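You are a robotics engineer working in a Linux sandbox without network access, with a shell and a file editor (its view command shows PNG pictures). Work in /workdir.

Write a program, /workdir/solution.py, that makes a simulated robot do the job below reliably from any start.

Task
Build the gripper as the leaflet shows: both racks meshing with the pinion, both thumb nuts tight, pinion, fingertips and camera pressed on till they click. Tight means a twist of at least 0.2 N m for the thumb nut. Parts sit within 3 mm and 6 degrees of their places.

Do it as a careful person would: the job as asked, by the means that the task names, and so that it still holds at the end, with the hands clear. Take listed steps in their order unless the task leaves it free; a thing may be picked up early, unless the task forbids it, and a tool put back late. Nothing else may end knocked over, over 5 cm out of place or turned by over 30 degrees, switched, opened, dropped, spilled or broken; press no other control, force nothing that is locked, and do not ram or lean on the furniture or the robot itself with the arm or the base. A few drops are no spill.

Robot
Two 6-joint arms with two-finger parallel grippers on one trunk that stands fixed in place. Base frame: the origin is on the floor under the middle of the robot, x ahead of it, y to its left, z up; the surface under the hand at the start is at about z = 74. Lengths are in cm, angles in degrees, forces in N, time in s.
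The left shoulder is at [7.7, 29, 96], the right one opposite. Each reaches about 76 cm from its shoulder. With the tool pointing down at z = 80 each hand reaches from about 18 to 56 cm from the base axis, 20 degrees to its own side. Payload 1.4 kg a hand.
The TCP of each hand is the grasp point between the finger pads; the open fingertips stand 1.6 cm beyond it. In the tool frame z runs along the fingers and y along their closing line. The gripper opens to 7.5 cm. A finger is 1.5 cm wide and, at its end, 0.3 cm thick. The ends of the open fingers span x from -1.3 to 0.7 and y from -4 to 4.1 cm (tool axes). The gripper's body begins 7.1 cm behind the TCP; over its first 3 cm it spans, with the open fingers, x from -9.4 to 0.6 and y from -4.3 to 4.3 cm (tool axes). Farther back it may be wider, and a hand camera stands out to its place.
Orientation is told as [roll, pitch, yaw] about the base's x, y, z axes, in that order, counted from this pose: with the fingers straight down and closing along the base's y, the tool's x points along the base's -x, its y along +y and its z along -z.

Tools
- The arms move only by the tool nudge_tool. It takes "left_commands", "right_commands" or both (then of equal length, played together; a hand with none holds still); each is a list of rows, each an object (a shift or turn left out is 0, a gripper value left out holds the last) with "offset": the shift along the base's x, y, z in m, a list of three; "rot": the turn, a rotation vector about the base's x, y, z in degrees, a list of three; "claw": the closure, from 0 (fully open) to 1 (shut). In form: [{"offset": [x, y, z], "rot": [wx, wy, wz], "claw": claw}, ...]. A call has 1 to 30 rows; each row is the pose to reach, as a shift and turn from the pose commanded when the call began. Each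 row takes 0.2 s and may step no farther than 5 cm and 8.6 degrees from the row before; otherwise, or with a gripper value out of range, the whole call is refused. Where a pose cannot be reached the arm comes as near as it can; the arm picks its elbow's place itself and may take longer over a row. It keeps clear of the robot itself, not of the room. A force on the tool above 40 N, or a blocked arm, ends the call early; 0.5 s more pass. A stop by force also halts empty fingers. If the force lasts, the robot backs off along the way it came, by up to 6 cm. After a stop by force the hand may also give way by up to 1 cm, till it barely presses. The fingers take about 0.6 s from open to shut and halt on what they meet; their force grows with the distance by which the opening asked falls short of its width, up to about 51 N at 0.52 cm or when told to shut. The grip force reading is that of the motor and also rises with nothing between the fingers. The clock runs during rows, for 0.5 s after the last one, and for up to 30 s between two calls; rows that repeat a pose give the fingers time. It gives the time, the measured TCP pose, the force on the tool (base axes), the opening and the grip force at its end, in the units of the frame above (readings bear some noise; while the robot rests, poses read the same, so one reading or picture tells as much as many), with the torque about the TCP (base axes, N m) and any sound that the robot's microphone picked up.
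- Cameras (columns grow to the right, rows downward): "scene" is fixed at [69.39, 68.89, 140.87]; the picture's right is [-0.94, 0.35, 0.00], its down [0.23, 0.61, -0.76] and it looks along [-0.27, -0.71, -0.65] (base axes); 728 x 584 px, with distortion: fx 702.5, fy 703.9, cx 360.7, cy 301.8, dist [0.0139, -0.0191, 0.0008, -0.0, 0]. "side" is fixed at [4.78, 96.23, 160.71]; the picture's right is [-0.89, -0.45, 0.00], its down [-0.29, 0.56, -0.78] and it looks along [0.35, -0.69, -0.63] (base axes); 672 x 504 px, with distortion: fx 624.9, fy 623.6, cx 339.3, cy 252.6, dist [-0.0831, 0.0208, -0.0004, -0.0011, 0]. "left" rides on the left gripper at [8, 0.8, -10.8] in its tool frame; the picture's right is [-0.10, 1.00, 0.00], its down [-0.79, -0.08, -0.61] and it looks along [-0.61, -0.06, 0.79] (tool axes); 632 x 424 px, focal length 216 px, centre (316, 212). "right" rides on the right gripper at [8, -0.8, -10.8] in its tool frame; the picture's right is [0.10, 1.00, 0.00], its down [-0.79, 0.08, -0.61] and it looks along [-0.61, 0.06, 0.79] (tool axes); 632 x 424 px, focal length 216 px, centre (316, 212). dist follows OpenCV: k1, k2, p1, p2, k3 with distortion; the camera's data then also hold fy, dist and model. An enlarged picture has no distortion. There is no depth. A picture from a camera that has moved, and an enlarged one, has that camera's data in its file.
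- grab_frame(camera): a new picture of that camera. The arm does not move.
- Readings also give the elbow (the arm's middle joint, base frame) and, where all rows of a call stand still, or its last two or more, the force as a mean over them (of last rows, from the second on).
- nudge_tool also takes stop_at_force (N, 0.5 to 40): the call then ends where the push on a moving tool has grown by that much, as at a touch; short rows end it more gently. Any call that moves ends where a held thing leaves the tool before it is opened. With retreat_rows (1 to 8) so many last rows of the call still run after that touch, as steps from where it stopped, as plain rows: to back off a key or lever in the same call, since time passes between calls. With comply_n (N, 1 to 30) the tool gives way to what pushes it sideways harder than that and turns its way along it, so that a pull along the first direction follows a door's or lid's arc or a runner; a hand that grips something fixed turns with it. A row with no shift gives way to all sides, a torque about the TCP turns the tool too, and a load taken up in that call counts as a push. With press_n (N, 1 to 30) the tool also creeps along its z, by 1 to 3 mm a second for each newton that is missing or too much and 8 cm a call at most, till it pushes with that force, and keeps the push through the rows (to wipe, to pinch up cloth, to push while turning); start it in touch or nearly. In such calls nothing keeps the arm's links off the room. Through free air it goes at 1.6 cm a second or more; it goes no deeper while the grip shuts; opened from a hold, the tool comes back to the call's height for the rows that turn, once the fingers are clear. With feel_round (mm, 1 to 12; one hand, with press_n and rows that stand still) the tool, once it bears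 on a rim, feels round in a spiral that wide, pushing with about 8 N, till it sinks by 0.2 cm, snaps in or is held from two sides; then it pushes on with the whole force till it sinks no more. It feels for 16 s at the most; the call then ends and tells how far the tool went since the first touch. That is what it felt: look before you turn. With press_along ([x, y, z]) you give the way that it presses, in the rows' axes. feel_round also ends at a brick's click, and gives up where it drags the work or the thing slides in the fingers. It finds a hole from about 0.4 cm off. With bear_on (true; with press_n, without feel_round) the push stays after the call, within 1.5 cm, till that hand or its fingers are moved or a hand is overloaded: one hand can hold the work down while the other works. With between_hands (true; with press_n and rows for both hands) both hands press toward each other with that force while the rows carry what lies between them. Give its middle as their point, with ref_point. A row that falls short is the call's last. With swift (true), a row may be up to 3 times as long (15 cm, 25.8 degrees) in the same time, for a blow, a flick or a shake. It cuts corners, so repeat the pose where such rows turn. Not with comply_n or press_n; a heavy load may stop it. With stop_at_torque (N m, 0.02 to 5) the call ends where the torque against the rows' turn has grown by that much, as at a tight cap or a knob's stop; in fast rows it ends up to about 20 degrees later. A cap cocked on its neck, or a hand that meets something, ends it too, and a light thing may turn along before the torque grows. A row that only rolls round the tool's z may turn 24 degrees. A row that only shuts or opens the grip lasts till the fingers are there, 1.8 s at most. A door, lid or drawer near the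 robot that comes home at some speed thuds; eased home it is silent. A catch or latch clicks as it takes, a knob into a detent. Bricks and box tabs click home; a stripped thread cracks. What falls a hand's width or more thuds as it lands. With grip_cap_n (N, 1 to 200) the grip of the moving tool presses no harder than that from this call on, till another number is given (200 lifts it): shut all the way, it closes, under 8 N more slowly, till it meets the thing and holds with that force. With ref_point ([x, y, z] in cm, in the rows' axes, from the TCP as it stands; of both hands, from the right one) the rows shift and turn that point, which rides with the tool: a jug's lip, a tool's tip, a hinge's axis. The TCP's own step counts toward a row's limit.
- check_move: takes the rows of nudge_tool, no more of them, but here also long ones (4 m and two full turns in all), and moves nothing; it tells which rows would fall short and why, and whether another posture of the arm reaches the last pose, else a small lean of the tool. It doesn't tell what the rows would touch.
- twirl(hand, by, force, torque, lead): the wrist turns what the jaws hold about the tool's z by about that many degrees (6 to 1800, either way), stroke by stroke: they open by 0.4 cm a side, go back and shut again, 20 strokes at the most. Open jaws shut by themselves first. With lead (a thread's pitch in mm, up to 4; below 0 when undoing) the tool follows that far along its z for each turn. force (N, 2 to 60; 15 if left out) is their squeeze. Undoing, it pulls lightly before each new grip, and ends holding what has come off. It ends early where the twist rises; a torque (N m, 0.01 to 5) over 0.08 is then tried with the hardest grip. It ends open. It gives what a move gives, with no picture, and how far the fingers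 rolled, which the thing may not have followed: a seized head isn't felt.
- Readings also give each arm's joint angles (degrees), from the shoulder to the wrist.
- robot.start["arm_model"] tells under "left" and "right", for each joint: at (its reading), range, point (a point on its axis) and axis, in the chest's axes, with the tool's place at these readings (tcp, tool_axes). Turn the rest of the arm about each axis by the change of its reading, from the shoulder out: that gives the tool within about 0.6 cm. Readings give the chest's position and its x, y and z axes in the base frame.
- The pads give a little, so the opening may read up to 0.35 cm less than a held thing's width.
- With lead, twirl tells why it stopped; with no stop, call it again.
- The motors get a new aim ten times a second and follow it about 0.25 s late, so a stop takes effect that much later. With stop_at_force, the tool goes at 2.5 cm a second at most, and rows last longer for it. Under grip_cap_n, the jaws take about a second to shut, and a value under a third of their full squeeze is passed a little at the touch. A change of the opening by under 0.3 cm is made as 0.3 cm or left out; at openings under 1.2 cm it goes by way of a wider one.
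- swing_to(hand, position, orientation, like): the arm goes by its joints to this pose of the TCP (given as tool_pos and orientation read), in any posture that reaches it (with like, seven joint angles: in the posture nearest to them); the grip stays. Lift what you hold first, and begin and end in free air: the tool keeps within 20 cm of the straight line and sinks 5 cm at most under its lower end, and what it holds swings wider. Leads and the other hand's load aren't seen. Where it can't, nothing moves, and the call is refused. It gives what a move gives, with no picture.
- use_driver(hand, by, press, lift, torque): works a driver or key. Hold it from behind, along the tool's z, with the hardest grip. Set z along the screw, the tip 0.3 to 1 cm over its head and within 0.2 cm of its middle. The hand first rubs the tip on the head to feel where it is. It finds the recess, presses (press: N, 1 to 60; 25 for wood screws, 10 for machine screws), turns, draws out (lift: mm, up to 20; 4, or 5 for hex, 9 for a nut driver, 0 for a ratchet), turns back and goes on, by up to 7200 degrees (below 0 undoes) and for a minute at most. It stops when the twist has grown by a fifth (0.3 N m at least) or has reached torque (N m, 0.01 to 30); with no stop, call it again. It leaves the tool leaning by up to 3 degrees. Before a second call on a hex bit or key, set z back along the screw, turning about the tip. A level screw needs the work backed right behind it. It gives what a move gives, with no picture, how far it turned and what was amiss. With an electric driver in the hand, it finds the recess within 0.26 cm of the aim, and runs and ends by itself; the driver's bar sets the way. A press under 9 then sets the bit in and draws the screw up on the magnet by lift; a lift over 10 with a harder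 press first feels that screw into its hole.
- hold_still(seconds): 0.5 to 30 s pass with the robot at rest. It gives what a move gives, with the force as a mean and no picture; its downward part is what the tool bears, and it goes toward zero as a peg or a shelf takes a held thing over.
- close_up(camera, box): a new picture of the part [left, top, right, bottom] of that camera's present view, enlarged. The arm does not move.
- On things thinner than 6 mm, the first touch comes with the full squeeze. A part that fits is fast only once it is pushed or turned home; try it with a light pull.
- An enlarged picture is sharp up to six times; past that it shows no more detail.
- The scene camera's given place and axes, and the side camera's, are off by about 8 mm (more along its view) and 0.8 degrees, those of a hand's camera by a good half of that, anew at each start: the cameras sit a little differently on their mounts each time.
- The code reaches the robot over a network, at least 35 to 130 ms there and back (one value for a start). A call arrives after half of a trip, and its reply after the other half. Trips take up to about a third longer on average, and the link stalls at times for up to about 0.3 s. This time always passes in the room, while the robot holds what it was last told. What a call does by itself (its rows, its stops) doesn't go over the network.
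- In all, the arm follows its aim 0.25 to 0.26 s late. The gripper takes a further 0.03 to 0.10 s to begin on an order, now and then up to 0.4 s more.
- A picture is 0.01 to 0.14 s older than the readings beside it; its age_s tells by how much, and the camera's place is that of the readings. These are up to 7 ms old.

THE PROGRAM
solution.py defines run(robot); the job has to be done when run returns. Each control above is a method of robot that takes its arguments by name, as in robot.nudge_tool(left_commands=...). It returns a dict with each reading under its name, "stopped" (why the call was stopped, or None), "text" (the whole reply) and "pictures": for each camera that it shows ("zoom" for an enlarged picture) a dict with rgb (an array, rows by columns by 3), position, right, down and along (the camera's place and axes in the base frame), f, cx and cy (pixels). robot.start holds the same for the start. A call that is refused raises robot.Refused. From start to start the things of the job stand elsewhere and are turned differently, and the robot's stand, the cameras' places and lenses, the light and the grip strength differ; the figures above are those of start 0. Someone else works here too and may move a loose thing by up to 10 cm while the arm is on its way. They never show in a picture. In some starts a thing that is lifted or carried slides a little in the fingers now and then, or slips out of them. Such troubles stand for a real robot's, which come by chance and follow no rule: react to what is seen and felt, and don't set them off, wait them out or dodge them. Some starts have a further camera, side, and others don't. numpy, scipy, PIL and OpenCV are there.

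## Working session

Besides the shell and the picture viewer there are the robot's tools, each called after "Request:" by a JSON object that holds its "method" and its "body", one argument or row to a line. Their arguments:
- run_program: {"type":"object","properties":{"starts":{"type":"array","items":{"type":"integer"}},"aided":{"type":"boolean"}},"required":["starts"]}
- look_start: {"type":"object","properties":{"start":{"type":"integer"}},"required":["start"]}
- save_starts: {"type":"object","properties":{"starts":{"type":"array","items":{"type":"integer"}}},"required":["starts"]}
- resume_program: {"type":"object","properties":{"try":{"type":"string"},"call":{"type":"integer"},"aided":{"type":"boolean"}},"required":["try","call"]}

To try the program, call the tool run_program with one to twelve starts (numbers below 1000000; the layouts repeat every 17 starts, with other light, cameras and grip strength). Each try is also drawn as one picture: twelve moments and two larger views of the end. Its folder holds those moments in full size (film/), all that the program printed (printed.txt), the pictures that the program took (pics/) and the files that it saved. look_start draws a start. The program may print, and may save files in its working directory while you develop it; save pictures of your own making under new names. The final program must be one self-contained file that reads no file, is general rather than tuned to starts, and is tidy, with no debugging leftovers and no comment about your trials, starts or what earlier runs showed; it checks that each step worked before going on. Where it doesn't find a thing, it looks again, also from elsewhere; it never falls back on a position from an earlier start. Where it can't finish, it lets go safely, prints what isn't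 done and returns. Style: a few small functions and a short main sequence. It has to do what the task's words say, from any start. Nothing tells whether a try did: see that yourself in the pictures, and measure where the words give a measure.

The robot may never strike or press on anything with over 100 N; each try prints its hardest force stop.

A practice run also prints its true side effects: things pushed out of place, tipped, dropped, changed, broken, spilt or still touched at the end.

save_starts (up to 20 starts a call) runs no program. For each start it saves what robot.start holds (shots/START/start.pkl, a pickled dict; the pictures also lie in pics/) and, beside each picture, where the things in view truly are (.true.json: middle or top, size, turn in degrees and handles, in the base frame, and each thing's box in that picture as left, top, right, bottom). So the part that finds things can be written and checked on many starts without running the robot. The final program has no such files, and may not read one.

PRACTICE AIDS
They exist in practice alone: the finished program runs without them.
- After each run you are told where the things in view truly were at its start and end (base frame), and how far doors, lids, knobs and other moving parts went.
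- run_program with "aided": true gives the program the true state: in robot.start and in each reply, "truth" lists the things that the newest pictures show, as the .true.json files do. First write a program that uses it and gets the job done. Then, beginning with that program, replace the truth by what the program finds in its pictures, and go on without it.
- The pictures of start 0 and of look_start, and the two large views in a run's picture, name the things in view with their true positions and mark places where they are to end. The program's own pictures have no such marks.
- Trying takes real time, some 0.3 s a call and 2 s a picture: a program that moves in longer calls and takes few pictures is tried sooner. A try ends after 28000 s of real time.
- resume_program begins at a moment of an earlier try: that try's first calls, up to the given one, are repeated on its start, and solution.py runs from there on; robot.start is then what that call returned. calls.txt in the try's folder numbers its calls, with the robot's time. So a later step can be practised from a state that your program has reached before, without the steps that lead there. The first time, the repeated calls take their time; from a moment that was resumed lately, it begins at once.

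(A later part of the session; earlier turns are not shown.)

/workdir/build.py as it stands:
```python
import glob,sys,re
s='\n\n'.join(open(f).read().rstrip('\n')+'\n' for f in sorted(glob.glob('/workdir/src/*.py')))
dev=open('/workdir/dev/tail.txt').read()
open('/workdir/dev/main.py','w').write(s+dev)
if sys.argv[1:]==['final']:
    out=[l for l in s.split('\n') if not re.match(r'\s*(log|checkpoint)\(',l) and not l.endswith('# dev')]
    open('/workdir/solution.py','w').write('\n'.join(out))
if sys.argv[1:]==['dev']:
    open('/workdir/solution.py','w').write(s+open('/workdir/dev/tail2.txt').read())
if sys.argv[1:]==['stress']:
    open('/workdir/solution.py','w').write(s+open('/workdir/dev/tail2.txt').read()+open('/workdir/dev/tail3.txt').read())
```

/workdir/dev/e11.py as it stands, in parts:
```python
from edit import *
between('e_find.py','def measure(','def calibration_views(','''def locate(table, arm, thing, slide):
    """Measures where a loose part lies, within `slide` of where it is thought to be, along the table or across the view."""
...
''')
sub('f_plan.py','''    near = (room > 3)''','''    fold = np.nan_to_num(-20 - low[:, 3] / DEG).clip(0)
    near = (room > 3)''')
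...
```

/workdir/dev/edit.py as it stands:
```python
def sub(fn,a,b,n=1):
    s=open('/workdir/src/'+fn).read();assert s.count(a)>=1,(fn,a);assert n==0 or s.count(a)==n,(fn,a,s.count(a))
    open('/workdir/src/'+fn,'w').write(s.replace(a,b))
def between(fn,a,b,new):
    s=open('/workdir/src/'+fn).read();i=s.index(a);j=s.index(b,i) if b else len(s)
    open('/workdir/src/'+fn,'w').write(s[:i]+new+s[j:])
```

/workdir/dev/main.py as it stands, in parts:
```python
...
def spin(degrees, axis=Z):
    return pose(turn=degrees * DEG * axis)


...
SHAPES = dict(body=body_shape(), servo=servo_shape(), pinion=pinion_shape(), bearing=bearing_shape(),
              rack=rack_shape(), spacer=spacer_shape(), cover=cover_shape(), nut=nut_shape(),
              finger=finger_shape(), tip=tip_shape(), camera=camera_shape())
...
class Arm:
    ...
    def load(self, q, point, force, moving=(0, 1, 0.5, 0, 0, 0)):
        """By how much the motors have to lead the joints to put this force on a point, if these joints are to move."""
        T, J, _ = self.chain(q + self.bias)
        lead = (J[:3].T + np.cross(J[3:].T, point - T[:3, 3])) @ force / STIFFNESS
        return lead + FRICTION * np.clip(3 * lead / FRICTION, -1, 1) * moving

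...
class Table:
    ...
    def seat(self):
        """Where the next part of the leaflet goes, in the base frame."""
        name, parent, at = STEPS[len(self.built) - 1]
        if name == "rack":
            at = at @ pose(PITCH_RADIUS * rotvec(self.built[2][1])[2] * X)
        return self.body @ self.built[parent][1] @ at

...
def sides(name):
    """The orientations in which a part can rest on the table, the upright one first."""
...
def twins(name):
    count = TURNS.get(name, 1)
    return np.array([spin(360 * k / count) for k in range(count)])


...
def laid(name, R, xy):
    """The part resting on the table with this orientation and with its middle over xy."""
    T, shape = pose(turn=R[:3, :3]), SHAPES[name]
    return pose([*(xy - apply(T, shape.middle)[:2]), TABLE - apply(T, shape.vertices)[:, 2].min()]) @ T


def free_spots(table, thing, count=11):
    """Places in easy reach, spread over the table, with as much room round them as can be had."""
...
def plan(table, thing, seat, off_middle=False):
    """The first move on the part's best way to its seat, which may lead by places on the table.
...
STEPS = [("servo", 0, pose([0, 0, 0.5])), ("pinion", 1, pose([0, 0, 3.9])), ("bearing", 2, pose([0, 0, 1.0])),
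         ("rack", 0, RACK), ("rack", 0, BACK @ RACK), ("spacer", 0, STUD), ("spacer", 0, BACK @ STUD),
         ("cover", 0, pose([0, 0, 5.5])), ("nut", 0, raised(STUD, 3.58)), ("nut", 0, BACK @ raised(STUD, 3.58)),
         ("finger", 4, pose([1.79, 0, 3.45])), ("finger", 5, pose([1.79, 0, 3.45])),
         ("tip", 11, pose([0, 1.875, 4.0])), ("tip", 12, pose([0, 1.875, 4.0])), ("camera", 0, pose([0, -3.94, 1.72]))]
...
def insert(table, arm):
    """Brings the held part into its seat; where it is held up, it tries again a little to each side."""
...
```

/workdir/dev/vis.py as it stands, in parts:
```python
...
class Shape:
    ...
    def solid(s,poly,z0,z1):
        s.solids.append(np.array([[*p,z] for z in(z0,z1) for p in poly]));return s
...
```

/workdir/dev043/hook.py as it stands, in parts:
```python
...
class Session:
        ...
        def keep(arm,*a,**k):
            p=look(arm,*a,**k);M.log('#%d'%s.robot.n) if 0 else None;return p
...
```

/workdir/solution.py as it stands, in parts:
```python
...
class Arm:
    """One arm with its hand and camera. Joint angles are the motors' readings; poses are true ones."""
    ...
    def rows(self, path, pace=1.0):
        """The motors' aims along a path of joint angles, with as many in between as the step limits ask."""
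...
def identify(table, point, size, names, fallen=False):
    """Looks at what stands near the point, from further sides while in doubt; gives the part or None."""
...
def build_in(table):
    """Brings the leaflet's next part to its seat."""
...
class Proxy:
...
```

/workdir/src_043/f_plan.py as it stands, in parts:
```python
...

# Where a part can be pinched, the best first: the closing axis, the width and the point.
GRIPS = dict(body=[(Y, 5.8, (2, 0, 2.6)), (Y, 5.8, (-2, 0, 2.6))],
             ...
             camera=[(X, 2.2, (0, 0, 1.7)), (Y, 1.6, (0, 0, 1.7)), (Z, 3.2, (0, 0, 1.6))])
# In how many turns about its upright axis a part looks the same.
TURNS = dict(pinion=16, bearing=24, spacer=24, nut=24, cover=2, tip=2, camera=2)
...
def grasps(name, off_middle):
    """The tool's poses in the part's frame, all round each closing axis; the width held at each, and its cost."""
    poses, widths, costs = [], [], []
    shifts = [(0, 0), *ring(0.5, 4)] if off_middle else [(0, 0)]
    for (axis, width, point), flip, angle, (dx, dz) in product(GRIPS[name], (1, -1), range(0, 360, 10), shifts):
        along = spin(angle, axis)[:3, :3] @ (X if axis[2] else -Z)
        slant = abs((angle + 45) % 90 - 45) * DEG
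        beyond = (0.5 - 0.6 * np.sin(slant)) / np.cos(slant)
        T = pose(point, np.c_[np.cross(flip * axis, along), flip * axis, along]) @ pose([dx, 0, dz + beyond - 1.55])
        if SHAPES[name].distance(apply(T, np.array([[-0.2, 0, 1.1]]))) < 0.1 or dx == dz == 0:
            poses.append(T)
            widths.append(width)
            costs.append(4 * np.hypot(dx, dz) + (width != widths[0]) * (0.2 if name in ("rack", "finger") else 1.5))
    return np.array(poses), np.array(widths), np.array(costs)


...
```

```bash
cd /workdir/dev && cat > t_sides.py <<'E'
from hook import *
from main import *
import main as M
M.log=lambda *a:0
rng=np.random.default_rng(int(sys.argv[2]))
for k in (1,2,3,4,6,8,9,11,13,15):
    n,tb,_=pickle.load(open(glob.glob(f'/workdir/runs/{sys.argv[1]}/{k}begin*')[0],'rb'))
    name=STEPS[k-1][0];th=next(t for t in tb.loose if t.name==name);out=[]
    spots=free_spots(tb,th,5)
    for side in sides(name):
        r=[]
        for i in range(3):
            th.T=laid(name,spin(rng.uniform(0,360))@side,spots[rng.integers(len(spots))]);t=time.time()
            try: plan(tb,th,tb.seat());r.append(str(plan.info[1]))
            except Trouble: r.append('X')
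            if time.time()-t>15: r[-1]+='(%ds)'%(time.time()-t)
        out.append(str(side[2,:3].round(1).tolist()).replace(' ','')+' '+''.join(r))
    print(name,' | '.join(out),flush=True)
E
(python3 t_sides.py 043_start58 0 > o1.txt 2>&1 &); time python3 t_sides.py 043_start64 1; cat o1.txt
```

```text
servo [0.0,0.0,1.0] 212 | [0.6,0.0,-0.8] 223 | [-0.2,0.0,-1.0] 343 | [-1.0,0.0,0.2] 222 | [0.0,1.0,0.0] 333 | [1.0,0.0,0.2] 222 | [-0.0,-1.0,0.0] 323
pinion [0.0,0.0,1.0] 122 | [-0.6,0.1,-0.8] XXX | [0.2,1.0,0.0] XXX | [-0.0,0.0,-1.0] XXX
bearing [0.0,0.0,1.0] 111 | [1.0,0.3,0.0] 211
rack [0.0,0.0,1.0] 111 | [0.0,1.0,0.0] XXX | [1.0,0.0,0.0] 223 | [0.4,0.0,-0.9] 333 | [-1.0,0.0,0.0] 332 | [-0.9,0.0,-0.4] 333
spacer [0.0,0.0,1.0] 112 | [0.3,1.0,0.0] 223
cover [0.0,0.0,1.0] 222 | [0.0,1.0,0.0] XXX | [1.0,0.0,0.0] 222 | [-0.0,0.0,-1.0] X3X
nut [0.0,0.0,1.0] 221 | [-1.0,-0.3,0.0] 313 | [-0.7,0.2,0.7] 121 | [-0.0,0.0,-1.0] 333
finger [0.0,0.0,1.0] 212 | [0.0,0.9,-0.4] XXX | [-1.0,0.0,-0.1] 222 | [1.0,0.0,-0.1] 222 | [-0.0,0.0,-1.0] 343 | [-0.0,-1.0,0.0] 333
tip [0.0,0.0,1.0] 212 | [0.0,1.0,0.0] 223 | [-1.0,0.0,0.0] 323 | [-0.0,0.0,-1.0] 344
camera [0.0,0.0,1.0] 112 | [1.0,0.0,0.0] 332 | [0.0,1.0,0.0] 211 | [-0.0,0.0,-1.0] 233
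servo [0.0,0.0,1.0] 222 | [0.6,0.0,-0.8] 334 | [-0.2,0.0,-1.0] 332 | [-1.0,0.0,0.2] 212 | [0.0,1.0,0.0] 222 | [1.0,0.0,0.2] 332 | [-0.0,-1.0,0.0] 233
pinion [0.0,0.0,1.0] 122 | [-0.6,0.1,-0.8] XXX | [0.2,1.0,0.0] XXX | [-0.0,0.0,-1.0] XXX
bearing [0.0,0.0,1.0] 212 | [1.0,0.3,0.0] 222
rack [0.0,0.0,1.0] 121 | [0.0,1.0,0.0] XXX | [1.0,0.0,0.0] 322 | [0.4,0.0,-0.9] 333 | [-1.0,0.0,0.0] X32 | [-0.9,0.0,-0.4] X33
spacer [0.0,0.0,1.0] 111 | [0.3,1.0,0.0] 222
cover [0.0,0.0,1.0] 222 | [0.0,1.0,0.0] XXX | [1.0,0.0,0.0] 222 | [-0.0,0.0,-1.0] X3X
nut [0.0,0.0,1.0] 112 | [-1.0,-0.3,0.0] 231 | [-0.7,0.2,0.7] 111 | [-0.0,0.0,-1.0] 333
finger [0.0,0.0,1.0] 212 | [0.0,0.9,-0.4] XXX | [-1.0,0.0,-0.1] 323 | [1.0,0.0,-0.1] 212 | [-0.0,0.0,-1.0] 3X4 | [-0.0,-1.0,0.0] 333
tip [0.0,0.0,1.0] 121 | [0.0,1.0,0.0] 223 | [-1.0,0.0,0.0] 332 | [-0.0,0.0,-1.0] 433
camera [0.0,0.0,1.0] 121 | [1.0,0.0,0.0] 232 | [0.0,1.0,0.0] 221 | [-0.0,0.0,-1.0] 323
real	1m22.672s
user	1m15.110s
sys	0m6.007s
```

```bash
cd /workdir/dev && python3 - <<'E'
from hook import *
from main import *
for name in ('rack','finger','servo','pinion','nut'):
    shape=SHAPES[name]
    centre = np.average([solid.mean(0) for solid in shape.solids], 0, [ConvexHull(solid).volume for solid in shape.solids])
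    planes = np.unique(ConvexHull(shape.vertices).equations.round(3),axis=0);print(name,centre)
    seen=[]
    for down, offset in zip(planes[:, :3], planes[:, 3]):
        foot = centre - down * (centre @ down + offset)
        others = planes[planes[:, :3] @ down < 0.999]
        m=(others[:, :3] @ foot + others[:, 3]).max()
        if m<0.02 and (name in('rack','finger','servo') or not any(abs(s-down[2])<.01 for s in seen)): print('   up',-down,'margin %.3f'%m,'h %.2f'%-(centre@down+offset));seen.append(down[2])
E
```

```text
rack [0.12 0.05 1.9 ]
   up [ 1. -0. -0.] margin -0.067 h 3.32
   up [ 0.99 -0.16 -0.  ] margin -0.013 h 3.35
   up [ 0.43  0.   -0.9 ] margin -0.028 h 2.15
   up [ 0.43 -0.07 -0.9 ] margin 0.018 h 2.17
   up [-0.  1. -0.] margin -1.279 h 0.54
   up [-0.    1.   -0.04] margin -1.312 h 0.57
   up [0. 0. 1.] margin -0.429 h 1.90
   up [-0.   -0.99  0.17] margin -0.010 h 0.75
   up [ 0. -1.  0.] margin -0.011 h 0.75
   up [-0.93 -0.   -0.37] margin -0.145 h 3.15
   up [-1. -0. -0.] margin -0.291 h 3.08
finger [-0.    1.38  2.15]
   up [ 0.99  0.   -0.12] margin -0.082 h 0.87
   up [-0.    0.92 -0.39] margin -0.511 h 1.76
   up [0. 0. 1.] margin -0.950 h 2.15
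   up [-0. -0. -1.] margin -0.276 h 3.85
   up [ 0.   -1.   -0.05] margin -0.839 h 1.46
   up [-0. -1. -0.] margin -0.862 h 1.38
   up [-0.99  0.   -0.12] margin -0.082 h 0.87
servo [ 0.99 -0.    2.32]
   up [0.97 0.   0.24] margin -0.271 h 2.49
   up [ 0.63  0.   -0.77] margin -0.042 h 2.37
   up [-0.  1. -0.] margin -0.281 h 1.00
   up [-0. -0.  1.] margin -1.000 h 2.32
   up [ 0. -1.  0.] margin -0.281 h 1.00
   up [-0.19  0.05 -0.98] margin 0.015 h 1.84
   up [-0.19 -0.05 -0.98] margin 0.015 h 1.84
   up [-0.21  0.   -0.98] margin -0.021 h 1.82
   up [-0.97  0.    0.24] margin -0.272 h 2.51
pinion [-0.   -0.    0.54]
   up [0.98 0.2  0.  ] margin -0.100 h 1.32
   up [ 0.58  0.12 -0.81] margin -0.002 h 1.15
   up [-0. -0.  1.] margin -1.324 h 0.54
   up [-0.  0. -1.] margin -0.213 h 1.16
nut [-0.   -0.    0.77]
   up [ 0.97  0.26 -0.  ] margin -0.162 h 1.21
   up [0.72 0.19 0.67] margin -0.048 h 1.08
   up [-0. -0.  1.] margin -0.564 h 0.77
   up [ 0.  0. -1.] margin -0.172 h 0.53
```

```bash
cd /workdir/dev && python3 - <<'E'
from hook import *
from main import *
for name in SHAPES:
    shape=SHAPES[name]
    centre = np.average([solid.mean(0) for solid in shape.solids], 0, [ConvexHull(solid).volume for solid in shape.solids])
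    planes = ConvexHull(shape.vertices).equations;found=[]
    for down, offset in zip(planes[:, :3], planes[:, 3]):
        h=-(centre @ down + offset);foot = centre + down * h
        others = planes[np.abs(planes[:, :3] @ down) < 0.9999]
        m=-((others[:, :3] @ foot + others[:, 3])/np.linalg.norm(np.cross(others[:,:3],down),axis=1)).max()
        if m>0: found.append((np.degrees(np.arctan2(m,h)),-down))
    found.sort(key=lambda f:-f[0]);keep=[]
    for a,u in found:
        if not any((twins(name)[:, :3, :3] @ v @ u).max()>.97 for _,v in keep): keep.append((a,u))
    print(name,' | '.join(f'{u.round(2).tolist()} {a:.0f}'.replace(' ','',2) for a,u in keep))
E
```

```text
body [0.0,0.0,1.0] 58 | [-0.0,0.76,-0.65] 24 | [-0.0,-1.0,-0.0] 22 | [-1.0,-0.0,-0.0] 11 | [1.0,0.0,0.0] 11 | [0.0,-0.85,-0.52] 9 | [0.97,-0.0,-0.25] 4 | [-0.97,-0.0,-0.25] 4 | [0.0,0.0,-1.0] 1
servo [-0.0,1.0,-0.0] 55 | [0.0,-1.0,0.0] 55 | [-0.0,-0.0,1.0] 23 | [0.97,0.0,0.24] 21 | [-0.97,0.0,0.24] 20 | [-0.21,0.0,-0.98] 12 | [0.63,0.0,-0.77] 5
pinion [-0.0,-0.0,1.0] 68 | [-0.0,0.0,-1.0] 18 | [-0.83,-0.56,0.0] 11 | [0.41,0.41,-0.81] 3
bearing [-0.0,-0.0,1.0] 74 | [0.0,-0.0,-1.0] 74 | [0.71,-0.71,-0.0] 15
rack [-0.0,1.0,-0.0] 56 | [0.0,0.0,1.0] 13 | [0.43,0.0,-0.9] 10 | [-1.0,-0.0,-0.0] 8 | [1.0,-0.0,-0.0] 7 | [-0.93,-0.0,-0.37] 7 | [0.0,-1.0,0.0] 5
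spacer [0.0,-0.0,-1.0] 30 | [-0.0,-0.0,1.0] 30 | [-0.97,0.26,-0.0] 15
cover [-0.0,-0.0,-1.0] 85 | [0.0,0.0,1.0] 82 | [-0.0,1.0,-0.0] 5 | [1.0,-0.0,-0.0] 2
nut [0.0,0.0,-1.0] 55 | [-0.0,-0.0,1.0] 45 | [-0.97,-0.26,0.0] 12 | [-0.19,0.72,0.67] 3
finger [-0.99,0.0,-0.12] 37 | [0.99,0.0,-0.12] 37 | [-0.0,-1.0,-0.0] 32 | [-0.0,0.92,-0.38] 24 | [0.0,0.0,1.0] 24 | [-0.0,-0.0,-1.0] 4
tip [-1.0,-0.0,-0.0] 57 | [-0.0,1.0,0.0] 33 | [0.0,0.0,1.0] 31 | [-0.0,-0.0,-1.0] 27
camera [0.0,1.0,-0.0] 54 | [1.0,-0.0,-0.0] 36 | [0.0,0.0,1.0] 29 | [0.0,-0.0,-1.0] 18
```

```bash
cd /workdir && python3 - <<'E'
import sys;sys.path.insert(0,'dev')
from edit import *
between('f_plan.py','# Where a part can be pinched','# In how many turns','''# Where a part can be pinched: the closing axis, the width, the point, and the cost of choosing that grip.
GRIPS = dict(body=[(Y, 5.8, (2, 0, 2.6), 0), (Y, 5.8, (-2, 0, 2.6), 0)],
             servo=[(Y, 2.0, (1, 0, 3.45), 0), (X, 5.4, (1, 0, 2.9), 1.5)],
             pinion=[(Y, 2.7, (0, 0, 0.72), 0), (spin(11.25)[:3, 1], 2.67, (0, 0, 0.5), 4)],
             bearing=[(Y, 2.2, (0, 0, 0.62), 0)],
             rack=[(Y, 0.81, (1.79, 0, 3.7), 0), (X, 1.14, (1.79, 0, 3.7), 0.2), (X, 6.4, (0, 0.16, 2.0), 6)],
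             spacer=[(Y, 1.4, (0, 0, 1.5), 0)],
             cover=[(Y, 5.8, (0, 0, 0.3), 0)],
             nut=[(Y, 2.5, (0, 0, 0.85), 0)],
             finger=[(X, 1.29, (0, 1.87, 2.8), 0), (Y, 1.77, (0, 1.87, 2.8), 0.2)],
             tip=[(Y, 2.28, (0, 0, 1.4), 0), (X, 1.49, (0, 0, 1.4), 1.5), (Z, 2.5, (0, 0, 1.25), 1.5)],
             camera=[(X, 2.2, (0, 0, 1.7), 0), (Y, 1.6, (0, 0, 1.7), 1.5), (Z, 3.2, (0, 0, 1.6), 1.5)])
''')
sub('f_plan.py','for (axis, width, point), flip,','for (axis, width, point, cost), flip,')
sub('f_plan.py','''costs.append(4 * np.hypot(dx, dz) + (width != widths[0]) * (0.2 if name in ("rack", "finger") else 1.5))''','''costs.append(cost + 4 * np.hypot(dx, dz))''')
sub('e_find.py','''        others = planes[planes[:, :3] @ down < 0.999]
        stable = (others[:, :3] @ foot + others[:, 3]).max() < -0.02
''','''        others = planes[np.abs(planes[:, :3] @ down) < 0.9999]
        stable = np.all(others[:, :3] @ foot + others[:, 3] < -0.04 * np.linalg.norm(np.cross(others[:, :3], down), axis=1))
''')
E
python3 build.py; cd dev; (python3 t_sides.py 043_start58 0 > o1.txt 2>&1 &); time python3 t_sides.py 043_start64 1; sleep 8; cat o1.txt
```

```text
servo [0.0,0.0,1.0] 212 | [0.6,0.0,-0.8] 223 | [-0.2,0.0,-1.0] 343 | [-1.0,0.0,0.2] 222 | [0.0,1.0,0.0] 333 | [1.0,0.0,0.2] 222 | [-0.0,-1.0,0.0] 323
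pinion [0.0,0.0,1.0] 122 | [-0.3,0.5,-0.8] 223 | [0.2,1.0,0.0] 212 | [-0.0,0.0,-1.0] 232
bearing [0.0,0.0,1.0] 111 | [1.0,0.3,0.0] 211
rack [0.0,0.0,1.0] 111 | [0.0,1.0,0.0] 122 | [1.0,0.0,0.0] 223 | [0.4,0.0,-0.9] 333 | [-1.0,0.0,0.0] 332 | [-0.0,-1.0,0.2] 223 | [-0.9,0.0,-0.4] 333
spacer [0.0,0.0,1.0] 212 | [0.3,1.0,0.0] 323
cover [0.0,0.0,1.0] 122 | [0.0,1.0,0.0] XXX | [1.0,0.0,0.0] 222 | [-0.0,0.0,-1.0] 333
nut [0.0,0.0,1.0] 121 | [-1.0,-0.3,0.0] 333 | [-0.7,0.2,0.7] 222 | [-0.0,0.0,-1.0] 333
finger [0.0,0.0,1.0] 212 | [0.0,0.9,-0.4] XXX | [-1.0,0.0,-0.1] 222 | [1.0,0.0,-0.1] 223 | [-0.0,0.0,-1.0] 3X3 | [-0.0,-1.0,0.0] 333
tip [0.0,0.0,1.0] 121 | [0.0,1.0,0.0] 232 | [-1.0,0.0,0.0] 222 | [-0.0,0.0,-1.0] 344
camera [0.0,0.0,1.0] 212 | [1.0,0.0,0.0] 222 | [0.0,1.0,0.0] 212 | [-0.0,0.0,-1.0] 332
servo [0.0,0.0,1.0] 222 | [0.6,0.0,-0.8] 334 | [-0.2,0.0,-1.0] 332 | [-1.0,0.0,0.2] 212 | [0.0,1.0,0.0] 222 | [1.0,0.0,0.2] 332 | [-0.0,-1.0,0.0] 233
pinion [0.0,0.0,1.0] 122 | [-0.3,0.5,-0.8] 222 | [0.2,1.0,0.0] 212 | [-0.0,0.0,-1.0] 322
bearing [0.0,0.0,1.0] 212 | [1.0,0.3,0.0] 222
rack [0.0,0.0,1.0] 121 | [0.0,1.0,0.0] 223 | [1.0,0.0,0.0] 322 | [0.4,0.0,-0.9] 333 | [-1.0,0.0,0.0] X32 | [-0.0,-1.0,0.2] 222 | [-0.9,0.0,-0.4] 333
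spacer [0.0,0.0,1.0] 121 | [0.3,1.0,0.0] 233
cover [0.0,0.0,1.0] 121 | [0.0,1.0,0.0] XXX | [1.0,0.0,0.0] 222 | [-0.0,0.0,-1.0] XX3
nut [0.0,0.0,1.0] 221 | [-1.0,-0.3,0.0] 322 | [-0.7,0.2,0.7] 211 | [-0.0,0.0,-1.0] 333
finger [0.0,0.0,1.0] 221 | [0.0,0.9,-0.4] XXX | [-1.0,0.0,-0.1] 233 | [1.0,0.0,-0.1] 112 | [-0.0,0.0,-1.0] 333 | [-0.0,-1.0,0.0] 323
tip [0.0,0.0,1.0] 222 | [0.0,1.0,0.0] 222 | [-1.0,0.0,0.0] 333 | [-0.0,0.0,-1.0] 443
camera [0.0,0.0,1.0] 211 | [1.0,0.0,0.0] 232 | [0.0,1.0,0.0] 121 | [-0.0,0.0,-1.0] 323
real	1m12.679s
user	1m5.984s
sys	0m5.291s
```

```bash
cd /workdir && python3 build.py stress && cd dev && cat > t_dry2.py <<'E'
import sys,pickle,glob,importlib.util,os
os.chdir('/tmp')
spec=importlib.util.spec_from_file_location('main','/workdir/solution.py');M=importlib.util.module_from_spec(spec);sys.modules['main']=M;spec.loader.exec_module(M)
import numpy as np
M.log=lambda *a:print(*a)
def play(s,path,pace=1.,**o):
    aims=s.rows(path,pace);s.q=np.array(path[-1]);s.aim=aims[-1];s.gap=max(s.opening,s.held.width if s.held else 0)
M.Arm.play=play;M.Arm.anchor=lambda s:0;M.locate=lambda *a:0;M.check_hold=lambda *a:0;M.holding=lambda a:a.held is not None
M.find_body=M.post_helper=M.sight=M.insert=M.leave=M.checkpoint=lambda *a:0
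for k in (1,2,3,4,6,9):
    n,tb,_=pickle.load(open(glob.glob(f'/workdir/runs/043_start58/{k}begin*')[0],'rb'))
    for a in tb.arms: a.reply={}
    try: M.build_in(tb)
    except M.Trouble as e: print(e)
M._identify=lambda *a:tb.loose[0];M.Proxy.truth=[dict(name='thumb nut',centre=[1,2,3],tilt=0,foot_top_z=[1,2])]
M.identify(tb,np.array([1.,2,3]),3,['nut'],True)
E
python3 t_dry2.py; time python3 t_plan.py 2 10 2>&1 | tail -8 | cut -c1-200
```

```text
== servo left 1 w 2.0 at [28. 42. 76.] lean -1 0
settled [1.45166279e-07 3.84469857e-07 4.64376058e-08 2.67926217e-09
 9.04539918e-10 5.54757412e-13]
TRUE call 0 t 0
== pinion left 1 w 2.7 at [40. 55. 75.] lean 0 0
settled [ 3.61938248e-08 -2.09339390e-09 -2.90602031e-09 -2.70045387e-10
 -1.81444218e-10 -4.08766553e-15]
DROP (2, 'pinion') from [43.4 36.5 88.9] call 0 t 0
let go on purpose
== bearing left 1 w 2.2 at [27. 32. 75.] lean 0 -1
settled [ 1.10991358e-08 -8.78188899e-09  3.73434261e-09  3.50840021e-10
  7.86816523e-11  2.92262008e-15]
DROP (3, 'bearing') from [32.9 27.1 85.3] call 0 t 0
let go on purpose
== rack left 1 w 0.81 at [47. 40. 76.] lean 1 0
settled [ 4.55095943e-08  2.48559786e-08  9.25543020e-09 -2.21692887e-10
 -6.45333612e-11 -8.45990309e-15]
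TRUE call 0 t 0
== spacer left 1 w 1.4 at [50. 24. 75.] lean 1 0
settled [ 1.27163773e-08 -1.16710943e-08 -4.80247309e-09 -5.02271033e-10
  6.81759667e-11 -5.62859501e-15]
TRUE call 0 t 0
== nut left 1 w 2.5 at [23. 24. 75.] lean 0 1
settled [ 1.22812303e-07 -2.40323956e-07  4.71017074e-08  2.51193073e-09
 -2.74487696e-10  4.20513219e-14]
DROP (9, 'nut') from [22.8 23.5 82.2] call 0 t 0
let go on purpose
FOUND ('tip', [40.1, -11.1, 74.8], [-1.0, 0.01, -0.01]) TRUTH [('nut', [1, 2, 3], 0, [1, 2])] call 0 t 0
2 inf (41.45 6.32 74.00 y95.0 t0.0) -> 0 1.4 (40.50 5.00 74.00 y-120.0 t0.0) n1 6s
    ser 1:4, pin 1:0, bea 1:0, rac 1:0, rac 1:0, spa 1:0, spa 1:0, cov 1:3 L19, nut 1:0, nut 1:0, fin 1:1, fin 1:4, tip 3:5, tip 3:8, cam 1:12 9s
10 2.9 (33.10 25.71 74.00 y-71.0 t0.0) -> 0 1.4 (38.00 -10.00 74.00 y0.0 t0.0) n1 4s
    ser 2:0, pin 1:0, bea 1:1, rac 2:1, rac 1:1, spa 1:7, spa 1:0, cov 1:3 L19, nut 1:5, nut 1:0, fin 1:0, fin 2:2, tip 3:5, tip 3:6, cam 2:12 7s
real	0m15.840s
user	0m14.731s
sys	0m1.271s
```

Request:
{"method": "run_program", "body": {
  "starts": [66,67,68,69,70,71,72,73,74,75,76,77],
  "aided": true
}}

```text
start 66: the program crashed; ended at 387 s after 207 calls; force stops 0; side effects: none; picture: runs/044_start66/film.png
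truly, at the start (base frame, cm): gripper body middle [56.9, 15.0, 77.8], turned 0.0 degrees; servo middle [59.2, 23.8, 76.2], turned -37.0 degrees; ball bearing middle [37.8, 31.1, 75.5], turned -107.0 degrees; cover plate middle [62.1, 3.2, 75.7], turned 14.0 degrees; gear rack middle [34.5, 25.0, 76.4], turned -172.0 degrees; black spacer middle [66.2, 30.2, 75.1], turned -98.0 degrees; gripper finger middle [57.5, -21.2, 77.0], turned 57.0 degrees; gear rack middle [47.8, 25.5, 76.4], turned 27.0 degrees; black spacer middle [35.8, 36.2, 75.1], turned -138.0 degrees; gripper finger middle [56.2, -8.3, 77.0], turned 98.0 degrees; brass pinion middle [32.8, 6.3, 74.9], turned 44.0 degrees; thumb nut middle [38.4, 13.3, 74.6], turned 24.0 degrees; rubber fingertip middle [43.1, 0.6, 74.7], turned 102.0 degrees; thumb nut middle [48.2, -9.7, 74.6], turned 166.0 degrees; rubber fingertip middle [49.7, -18.3, 74.7], turned 95.0 degrees; wrist camera middle [44.1, 36.3, 74.8], turned 74.0 degrees
truly, at the end (base frame, cm): gripper body middle [36.0, -9.7, 77.8], turned 41.0 degrees; servo middle [36.1, -8.3, 76.7], turned 41.0 degrees; ball bearing middle [37.8, 31.1, 75.5], turned -107.0 degrees; cover plate middle [62.1, 3.2, 75.7], turned 14.0 degrees; gear rack middle [34.5, 25.0, 76.4], turned -172.0 degrees; black spacer middle [66.2, 30.2, 75.1], turned -98.0 degrees; gripper finger middle [57.5, -21.2, 77.0], turned 57.0 degrees; gear rack middle [47.8, 25.5, 76.4], turned 27.0 degrees; black spacer middle [35.8, 36.2, 75.1], turned -138.0 degrees; gripper finger middle [56.2, -8.3, 77.0], turned 98.0 degrees; brass pinion middle [31.9, -0.7, 74.9], turned 167.0 degrees; thumb nut middle [38.4, 13.3, 74.6], turned 24.0 degrees; rubber fingertip middle [43.1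, 0.6, 74.7], turned 102.0 degrees; thumb nut middle [48.2, -9.7, 74.6], turned 166.0 degrees; rubber fingertip middle [49.7, -18.3, 74.7], turned 95.0 degrees; wrist camera middle [44.1, 36.3, 74.8], turned 74.0 degrees
run_module_as_main
  File "<frozen runpy>", line 88, in _run_code
  File "solution.py", line 2018, in run
    _run(Proxy(robot))
    ~~~~^^^^^^^^^^^^^^
  File "solution.py", line 1938, in run
    persist(table, build_in)
    ~~~~~~~^^^^^^^^^^^^^^^^^
  File "solution.py", line 1922, in persist
    search(table, attempt > 2)
    ~~~~~~^^^^^^^^^^^^^^^^^^^^
  File "solution.py", line 1243, in search
    explore(table, pictures, near)
    ~~~~~~~^^^^^^^^^^^^^^^^^^^^^^^
  File "solution.py", line 1195, in explore
    thing = identify(table, here, min(size, 9), missing(table) if fallen else list(SHAPES), fallen)
  File "solution.py", line 2051, in identify
    log('FOUND', thing and (thing.name, thing.middle.round(1).tolist(), thing.T[2, :3].round(2).tolist()), 'TRUTH',
    ~~~^^^^^^^^^^^^^^^^^^^^^^^^^^^^^^^^^^^^^^^^^^^^^^^^^^^^^^^^^^^^^^^^^^^^^^^^^^^^^^^^^^^^^^^^^^^^^^^^^^^^^^^^^^^^
        [(NAMES[t['name']], t['centre'], t.get('tilt'), t.get('foot_top_z')) for t in Proxy.truth if NAMES.get(t['name']) in names and np.linalg.norm(np.array(t['centre'][:2]) - point[:2]) < 5], true(None))
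        ^^^^^^^^^^^^^^^^^^^^^^^^^^^^^^^^^^^^^^^^^^^^^^^^^^^^^^^^^^^^^^^^^^^^^^^^^^^^^^^^^^^^^^^^^^^^^^^^^^^^^^^^^^^^^^^^^^^^^^^^^^^^^^^^^^^^^^^^^^^^^^^^^^^^^^^^^^^^^^^^^^^^^^^^^^^^^^^^^^^^^^^^^^^^^^^^^^^^^^
  File "solution.py", line 1959, in log
    print(*(f"[{' '.join(f'{v:.1f}' for v in i * np.repeat([10, 1 / DEG], 3))}]" if np.shape(i) == (6,) else
    ~~~~~^^^^^^^^^^^^^^^^^^^^^^^^^^^^^^^^^^^^^^^^^^^^^^^^^^^^^^^^^^^^^^^^^^^^^^^^^^^^^^^^^^^^^^^^^^^^^^^^^^^
            round(i, 2) if isinstance(i, float) else i for i in items), file=open('log.txt', 'a'))
            ^^^^^^^^^^^^^^^^^^^^^^^^^^^^^^^^^^^^^^^^^^^^^^^^^^^^^^^^^^^^^^^^^^^^^^^^^^^^^^^^^^^^^^
  File "solution.py", line 1959, in <genexpr>
    print(*(f"[{' '.join(f'{v:.1f}' for v in i * np.repeat([10, 1 / DEG], 3))}]" if np.shape(i) == (6,) else
                                                                                    ~~~~~~~~^^^
    result = asarray(a).shape
             ~~~~~~~^^^
ValueError: setting an array element with a sequence. The requested array has an inhomogeneous shape after 1 dimensions. The detected shape was (3,) + inhomogeneous part.

start 67: the program crashed; ended at 458 s after 245 calls; force stops 0; side effects: none; picture: runs/044_start67/film.png
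truly, at the start (base frame, cm): gripper body middle [39.9, 4.9, 77.8], turned 7.0 degrees; servo middle [52.8, 12.6, 76.2], turned -10.0 degrees; ball bearing middle [21.1, 10.5, 75.5], turned -73.0 degrees; cover plate middle [43.7, -9.4, 75.7], turned -13.0 degrees; gear rack middle [32.1, 29.3, 76.4], turned -52.0 degrees; black spacer middle [48.8, 27.4, 75.1], turned 114.0 degrees; gripper finger middle [37.0, -39.6, 77.0], turned 16.0 degrees; gear rack middle [41.5, 15.8, 76.4], turned -122.0 degrees; black spacer middle [58.3, 35.4, 75.1], turned 132.0 degrees; gripper finger middle [27.6, -4.8, 77.0], turned 115.0 degrees; brass pinion middle [53.2, 6.2, 74.9], turned -73.0 degrees; thumb nut middle [21.5, 16.1, 74.6], turned -28.0 degrees; rubber fingertip middle [28.9, 14.6, 74.7], turned 94.0 degrees; thumb nut middle [34.2, 13.4, 74.6], turned 71.0 degrees; rubber fingertip middle [48.1, -30.7, 74.7], turned 129.0 degrees; wrist camera middle [42.0, 23.7, 74.8], turned -105.0 degrees
truly, at the end (base frame, cm): gripper body middle [35.3, 4.6, 77.8], turned 39.0 degrees; servo middle [35.5, 6.0, 76.7], turned 40.0 degrees; ball bearing middle [21.8, 9.6, 75.0], turned -33.0 degrees; cover plate middle [43.7, -9.4, 75.7], turned -13.0 degrees; gear rack middle [32.1, 29.3, 76.4], turned -52.0 degrees; black spacer middle [48.8, 27.4, 75.1], turned 114.0 degrees; gripper finger middle [37.0, -39.6, 77.0], turned 16.0 degrees; gear rack middle [41.5, 15.8, 76.4], turned -122.0 degrees; black spacer middle [58.3, 35.4, 75.1], turned 132.0 degrees; gripper finger middle [27.6, -4.8, 77.0], turned 115.0 degrees; brass pinion middle [34.7, 5.3, 79.3], turned 62.0 degrees; thumb nut middle [21.5, 16.1, 74.6], turned -28.0 degrees; rubber fingertip middle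 [28.9, 14.6, 74.7], turned 94.0 degrees; thumb nut middle [34.2, 13.4, 74.6], turned 71.0 degrees; rubber fingertip middle [48.1, -30.7, 74.7], turned 129.0 degrees; wrist camera middle [42.0, 23.7, 74.8], turned -105.0 degrees
run_module_as_main
  File "<frozen runpy>", line 88, in _run_code
  File "solution.py", line 2018, in run
    _run(Proxy(robot))
    ~~~~^^^^^^^^^^^^^^
  File "solution.py", line 1938, in run
    persist(table, build_in)
    ~~~~~~~^^^^^^^^^^^^^^^^^
  File "solution.py", line 1922, in persist
    search(table, attempt > 2)
    ~~~~~~^^^^^^^^^^^^^^^^^^^^
  File "solution.py", line 1243, in search
    explore(table, pictures, near)
    ~~~~~~~^^^^^^^^^^^^^^^^^^^^^^^
  File "solution.py", line 1195, in explore
    thing = identify(table, here, min(size, 9), missing(table) if fallen else list(SHAPES), fallen)
  File "solution.py", line 2051, in identify
    log('FOUND', thing and (thing.name, thing.middle.round(1).tolist(), thing.T[2, :3].round(2).tolist()), 'TRUTH',
    ~~~^^^^^^^^^^^^^^^^^^^^^^^^^^^^^^^^^^^^^^^^^^^^^^^^^^^^^^^^^^^^^^^^^^^^^^^^^^^^^^^^^^^^^^^^^^^^^^^^^^^^^^^^^^^^
        [(NAMES[t['name']], t['centre'], t.get('tilt'), t.get('foot_top_z')) for t in Proxy.truth if NAMES.get(t['name']) in names and np.linalg.norm(np.array(t['centre'][:2]) - point[:2]) < 5], true(None))
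        ^^^^^^^^^^^^^^^^^^^^^^^^^^^^^^^^^^^^^^^^^^^^^^^^^^^^^^^^^^^^^^^^^^^^^^^^^^^^^^^^^^^^^^^^^^^^^^^^^^^^^^^^^^^^^^^^^^^^^^^^^^^^^^^^^^^^^^^^^^^^^^^^^^^^^^^^^^^^^^^^^^^^^^^^^^^^^^^^^^^^^^^^^^^^^^^^^^^^^^
  File "solution.py", line 1959, in log
    print(*(f"[{' '.join(f'{v:.1f}' for v in i * np.repeat([10, 1 / DEG], 3))}]" if np.shape(i) == (6,) else
    ~~~~~^^^^^^^^^^^^^^^^^^^^^^^^^^^^^^^^^^^^^^^^^^^^^^^^^^^^^^^^^^^^^^^^^^^^^^^^^^^^^^^^^^^^^^^^^^^^^^^^^^^
            round(i, 2) if isinstance(i, float) else i for i in items), file=open('log.txt', 'a'))
            ^^^^^^^^^^^^^^^^^^^^^^^^^^^^^^^^^^^^^^^^^^^^^^^^^^^^^^^^^^^^^^^^^^^^^^^^^^^^^^^^^^^^^^
  File "solution.py", line 1959, in <genexpr>
    print(*(f"[{' '.join(f'{v:.1f}' for v in i * np.repeat([10, 1 / DEG], 3))}]" if np.shape(i) == (6,) else
                                                                                    ~~~~~~~~^^^
    result = asarray(a).shape
             ~~~~~~~^^^
ValueError: setting an array element with a sequence. The requested array has an inhomogeneous shape after 1 dimensions. The detected shape was (3,) + inhomogeneous part.

start 68: the program crashed; ended at 374 s after 162 calls; force stops 0; side effects: none; picture: runs/044_start68/film.png
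truly, at the start (base frame, cm): gripper body middle [48.7, 13.7, 77.8], turned -6.0 degrees; servo middle [28.4, 26.9, 76.2], turned 175.0 degrees; ball bearing middle [43.9, 23.8, 75.5], turned -61.0 degrees; cover plate middle [42.3, -5.3, 75.7], turned 12.0 degrees; gear rack middle [62.2, 8.8, 76.4], turned 173.0 degrees; black spacer middle [62.6, 23.7, 75.1], turned 83.0 degrees; gripper finger middle [44.4, -17.9, 77.0], turned 67.0 degrees; gear rack middle [38.5, 37.7, 76.4], turned 85.0 degrees; black spacer middle [48.1, 28.9, 75.1], turned -94.0 degrees; gripper finger middle [56.6, -5.5, 77.0], turned 88.0 degrees; brass pinion middle [32.0, 0.2, 74.9], turned -159.0 degrees; thumb nut middle [34.0, 10.2, 74.6], turned -147.0 degrees; rubber fingertip middle [37.3, -14.3, 74.7], turned -119.0 degrees; thumb nut middle [63.0, -6.6, 74.6], turned 66.0 degrees; rubber fingertip middle [47.9, -31.1, 74.7], turned -46.0 degrees; wrist camera middle [38.3, 20.7, 74.8], turned 76.0 degrees
truly, at the end (base frame, cm): gripper body middle [38.1, -24.7, 77.8], turned -18.0 degrees; servo middle [43.4, 4.7, 75.0], turned -89.0 degrees; ball bearing middle [43.9, 23.8, 75.5], turned -61.0 degrees; cover plate middle [42.3, -5.3, 75.7], turned 12.0 degrees; gear rack middle [62.2, 8.8, 76.4], turned 173.0 degrees; black spacer middle [62.6, 23.7, 75.1], turned 83.0 degrees; gripper finger middle [44.4, -17.9, 77.0], turned 67.0 degrees; gear rack middle [38.5, 37.7, 76.4], turned 85.0 degrees; black spacer middle [48.1, 28.9, 75.1], turned -94.0 degrees; gripper finger middle [56.6, -5.5, 77.0], turned 88.0 degrees; brass pinion middle [32.0, 0.2, 74.9], turned -159.0 degrees; thumb nut middle [34.0, 10.2, 74.6], turned -147.0 degrees; rubber fingertip middle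 [37.3, -14.3, 74.7], turned -119.0 degrees; thumb nut middle [63.0, -6.6, 74.6], turned 66.0 degrees; rubber fingertip middle [47.9, -31.1, 74.7], turned -46.0 degrees; wrist camera middle [38.3, 20.7, 74.8], turned 76.0 degrees
run_module_as_main
  File "<frozen runpy>", line 88, in _run_code
  File "solution.py", line 2018, in run
    _run(Proxy(robot))
    ~~~~^^^^^^^^^^^^^^
  File "solution.py", line 1938, in run
    persist(table, build_in)
    ~~~~~~~^^^^^^^^^^^^^^^^^
  File "solution.py", line 1922, in persist
    search(table, attempt > 2)
    ~~~~~~^^^^^^^^^^^^^^^^^^^^
  File "solution.py", line 1243, in search
    explore(table, pictures, near)
    ~~~~~~~^^^^^^^^^^^^^^^^^^^^^^^
  File "solution.py", line 1195, in explore
    thing = identify(table, here, min(size, 9), missing(table) if fallen else list(SHAPES), fallen)
  File "solution.py", line 2051, in identify
    log('FOUND', thing and (thing.name, thing.middle.round(1).tolist(), thing.T[2, :3].round(2).tolist()), 'TRUTH',
    ~~~^^^^^^^^^^^^^^^^^^^^^^^^^^^^^^^^^^^^^^^^^^^^^^^^^^^^^^^^^^^^^^^^^^^^^^^^^^^^^^^^^^^^^^^^^^^^^^^^^^^^^^^^^^^^
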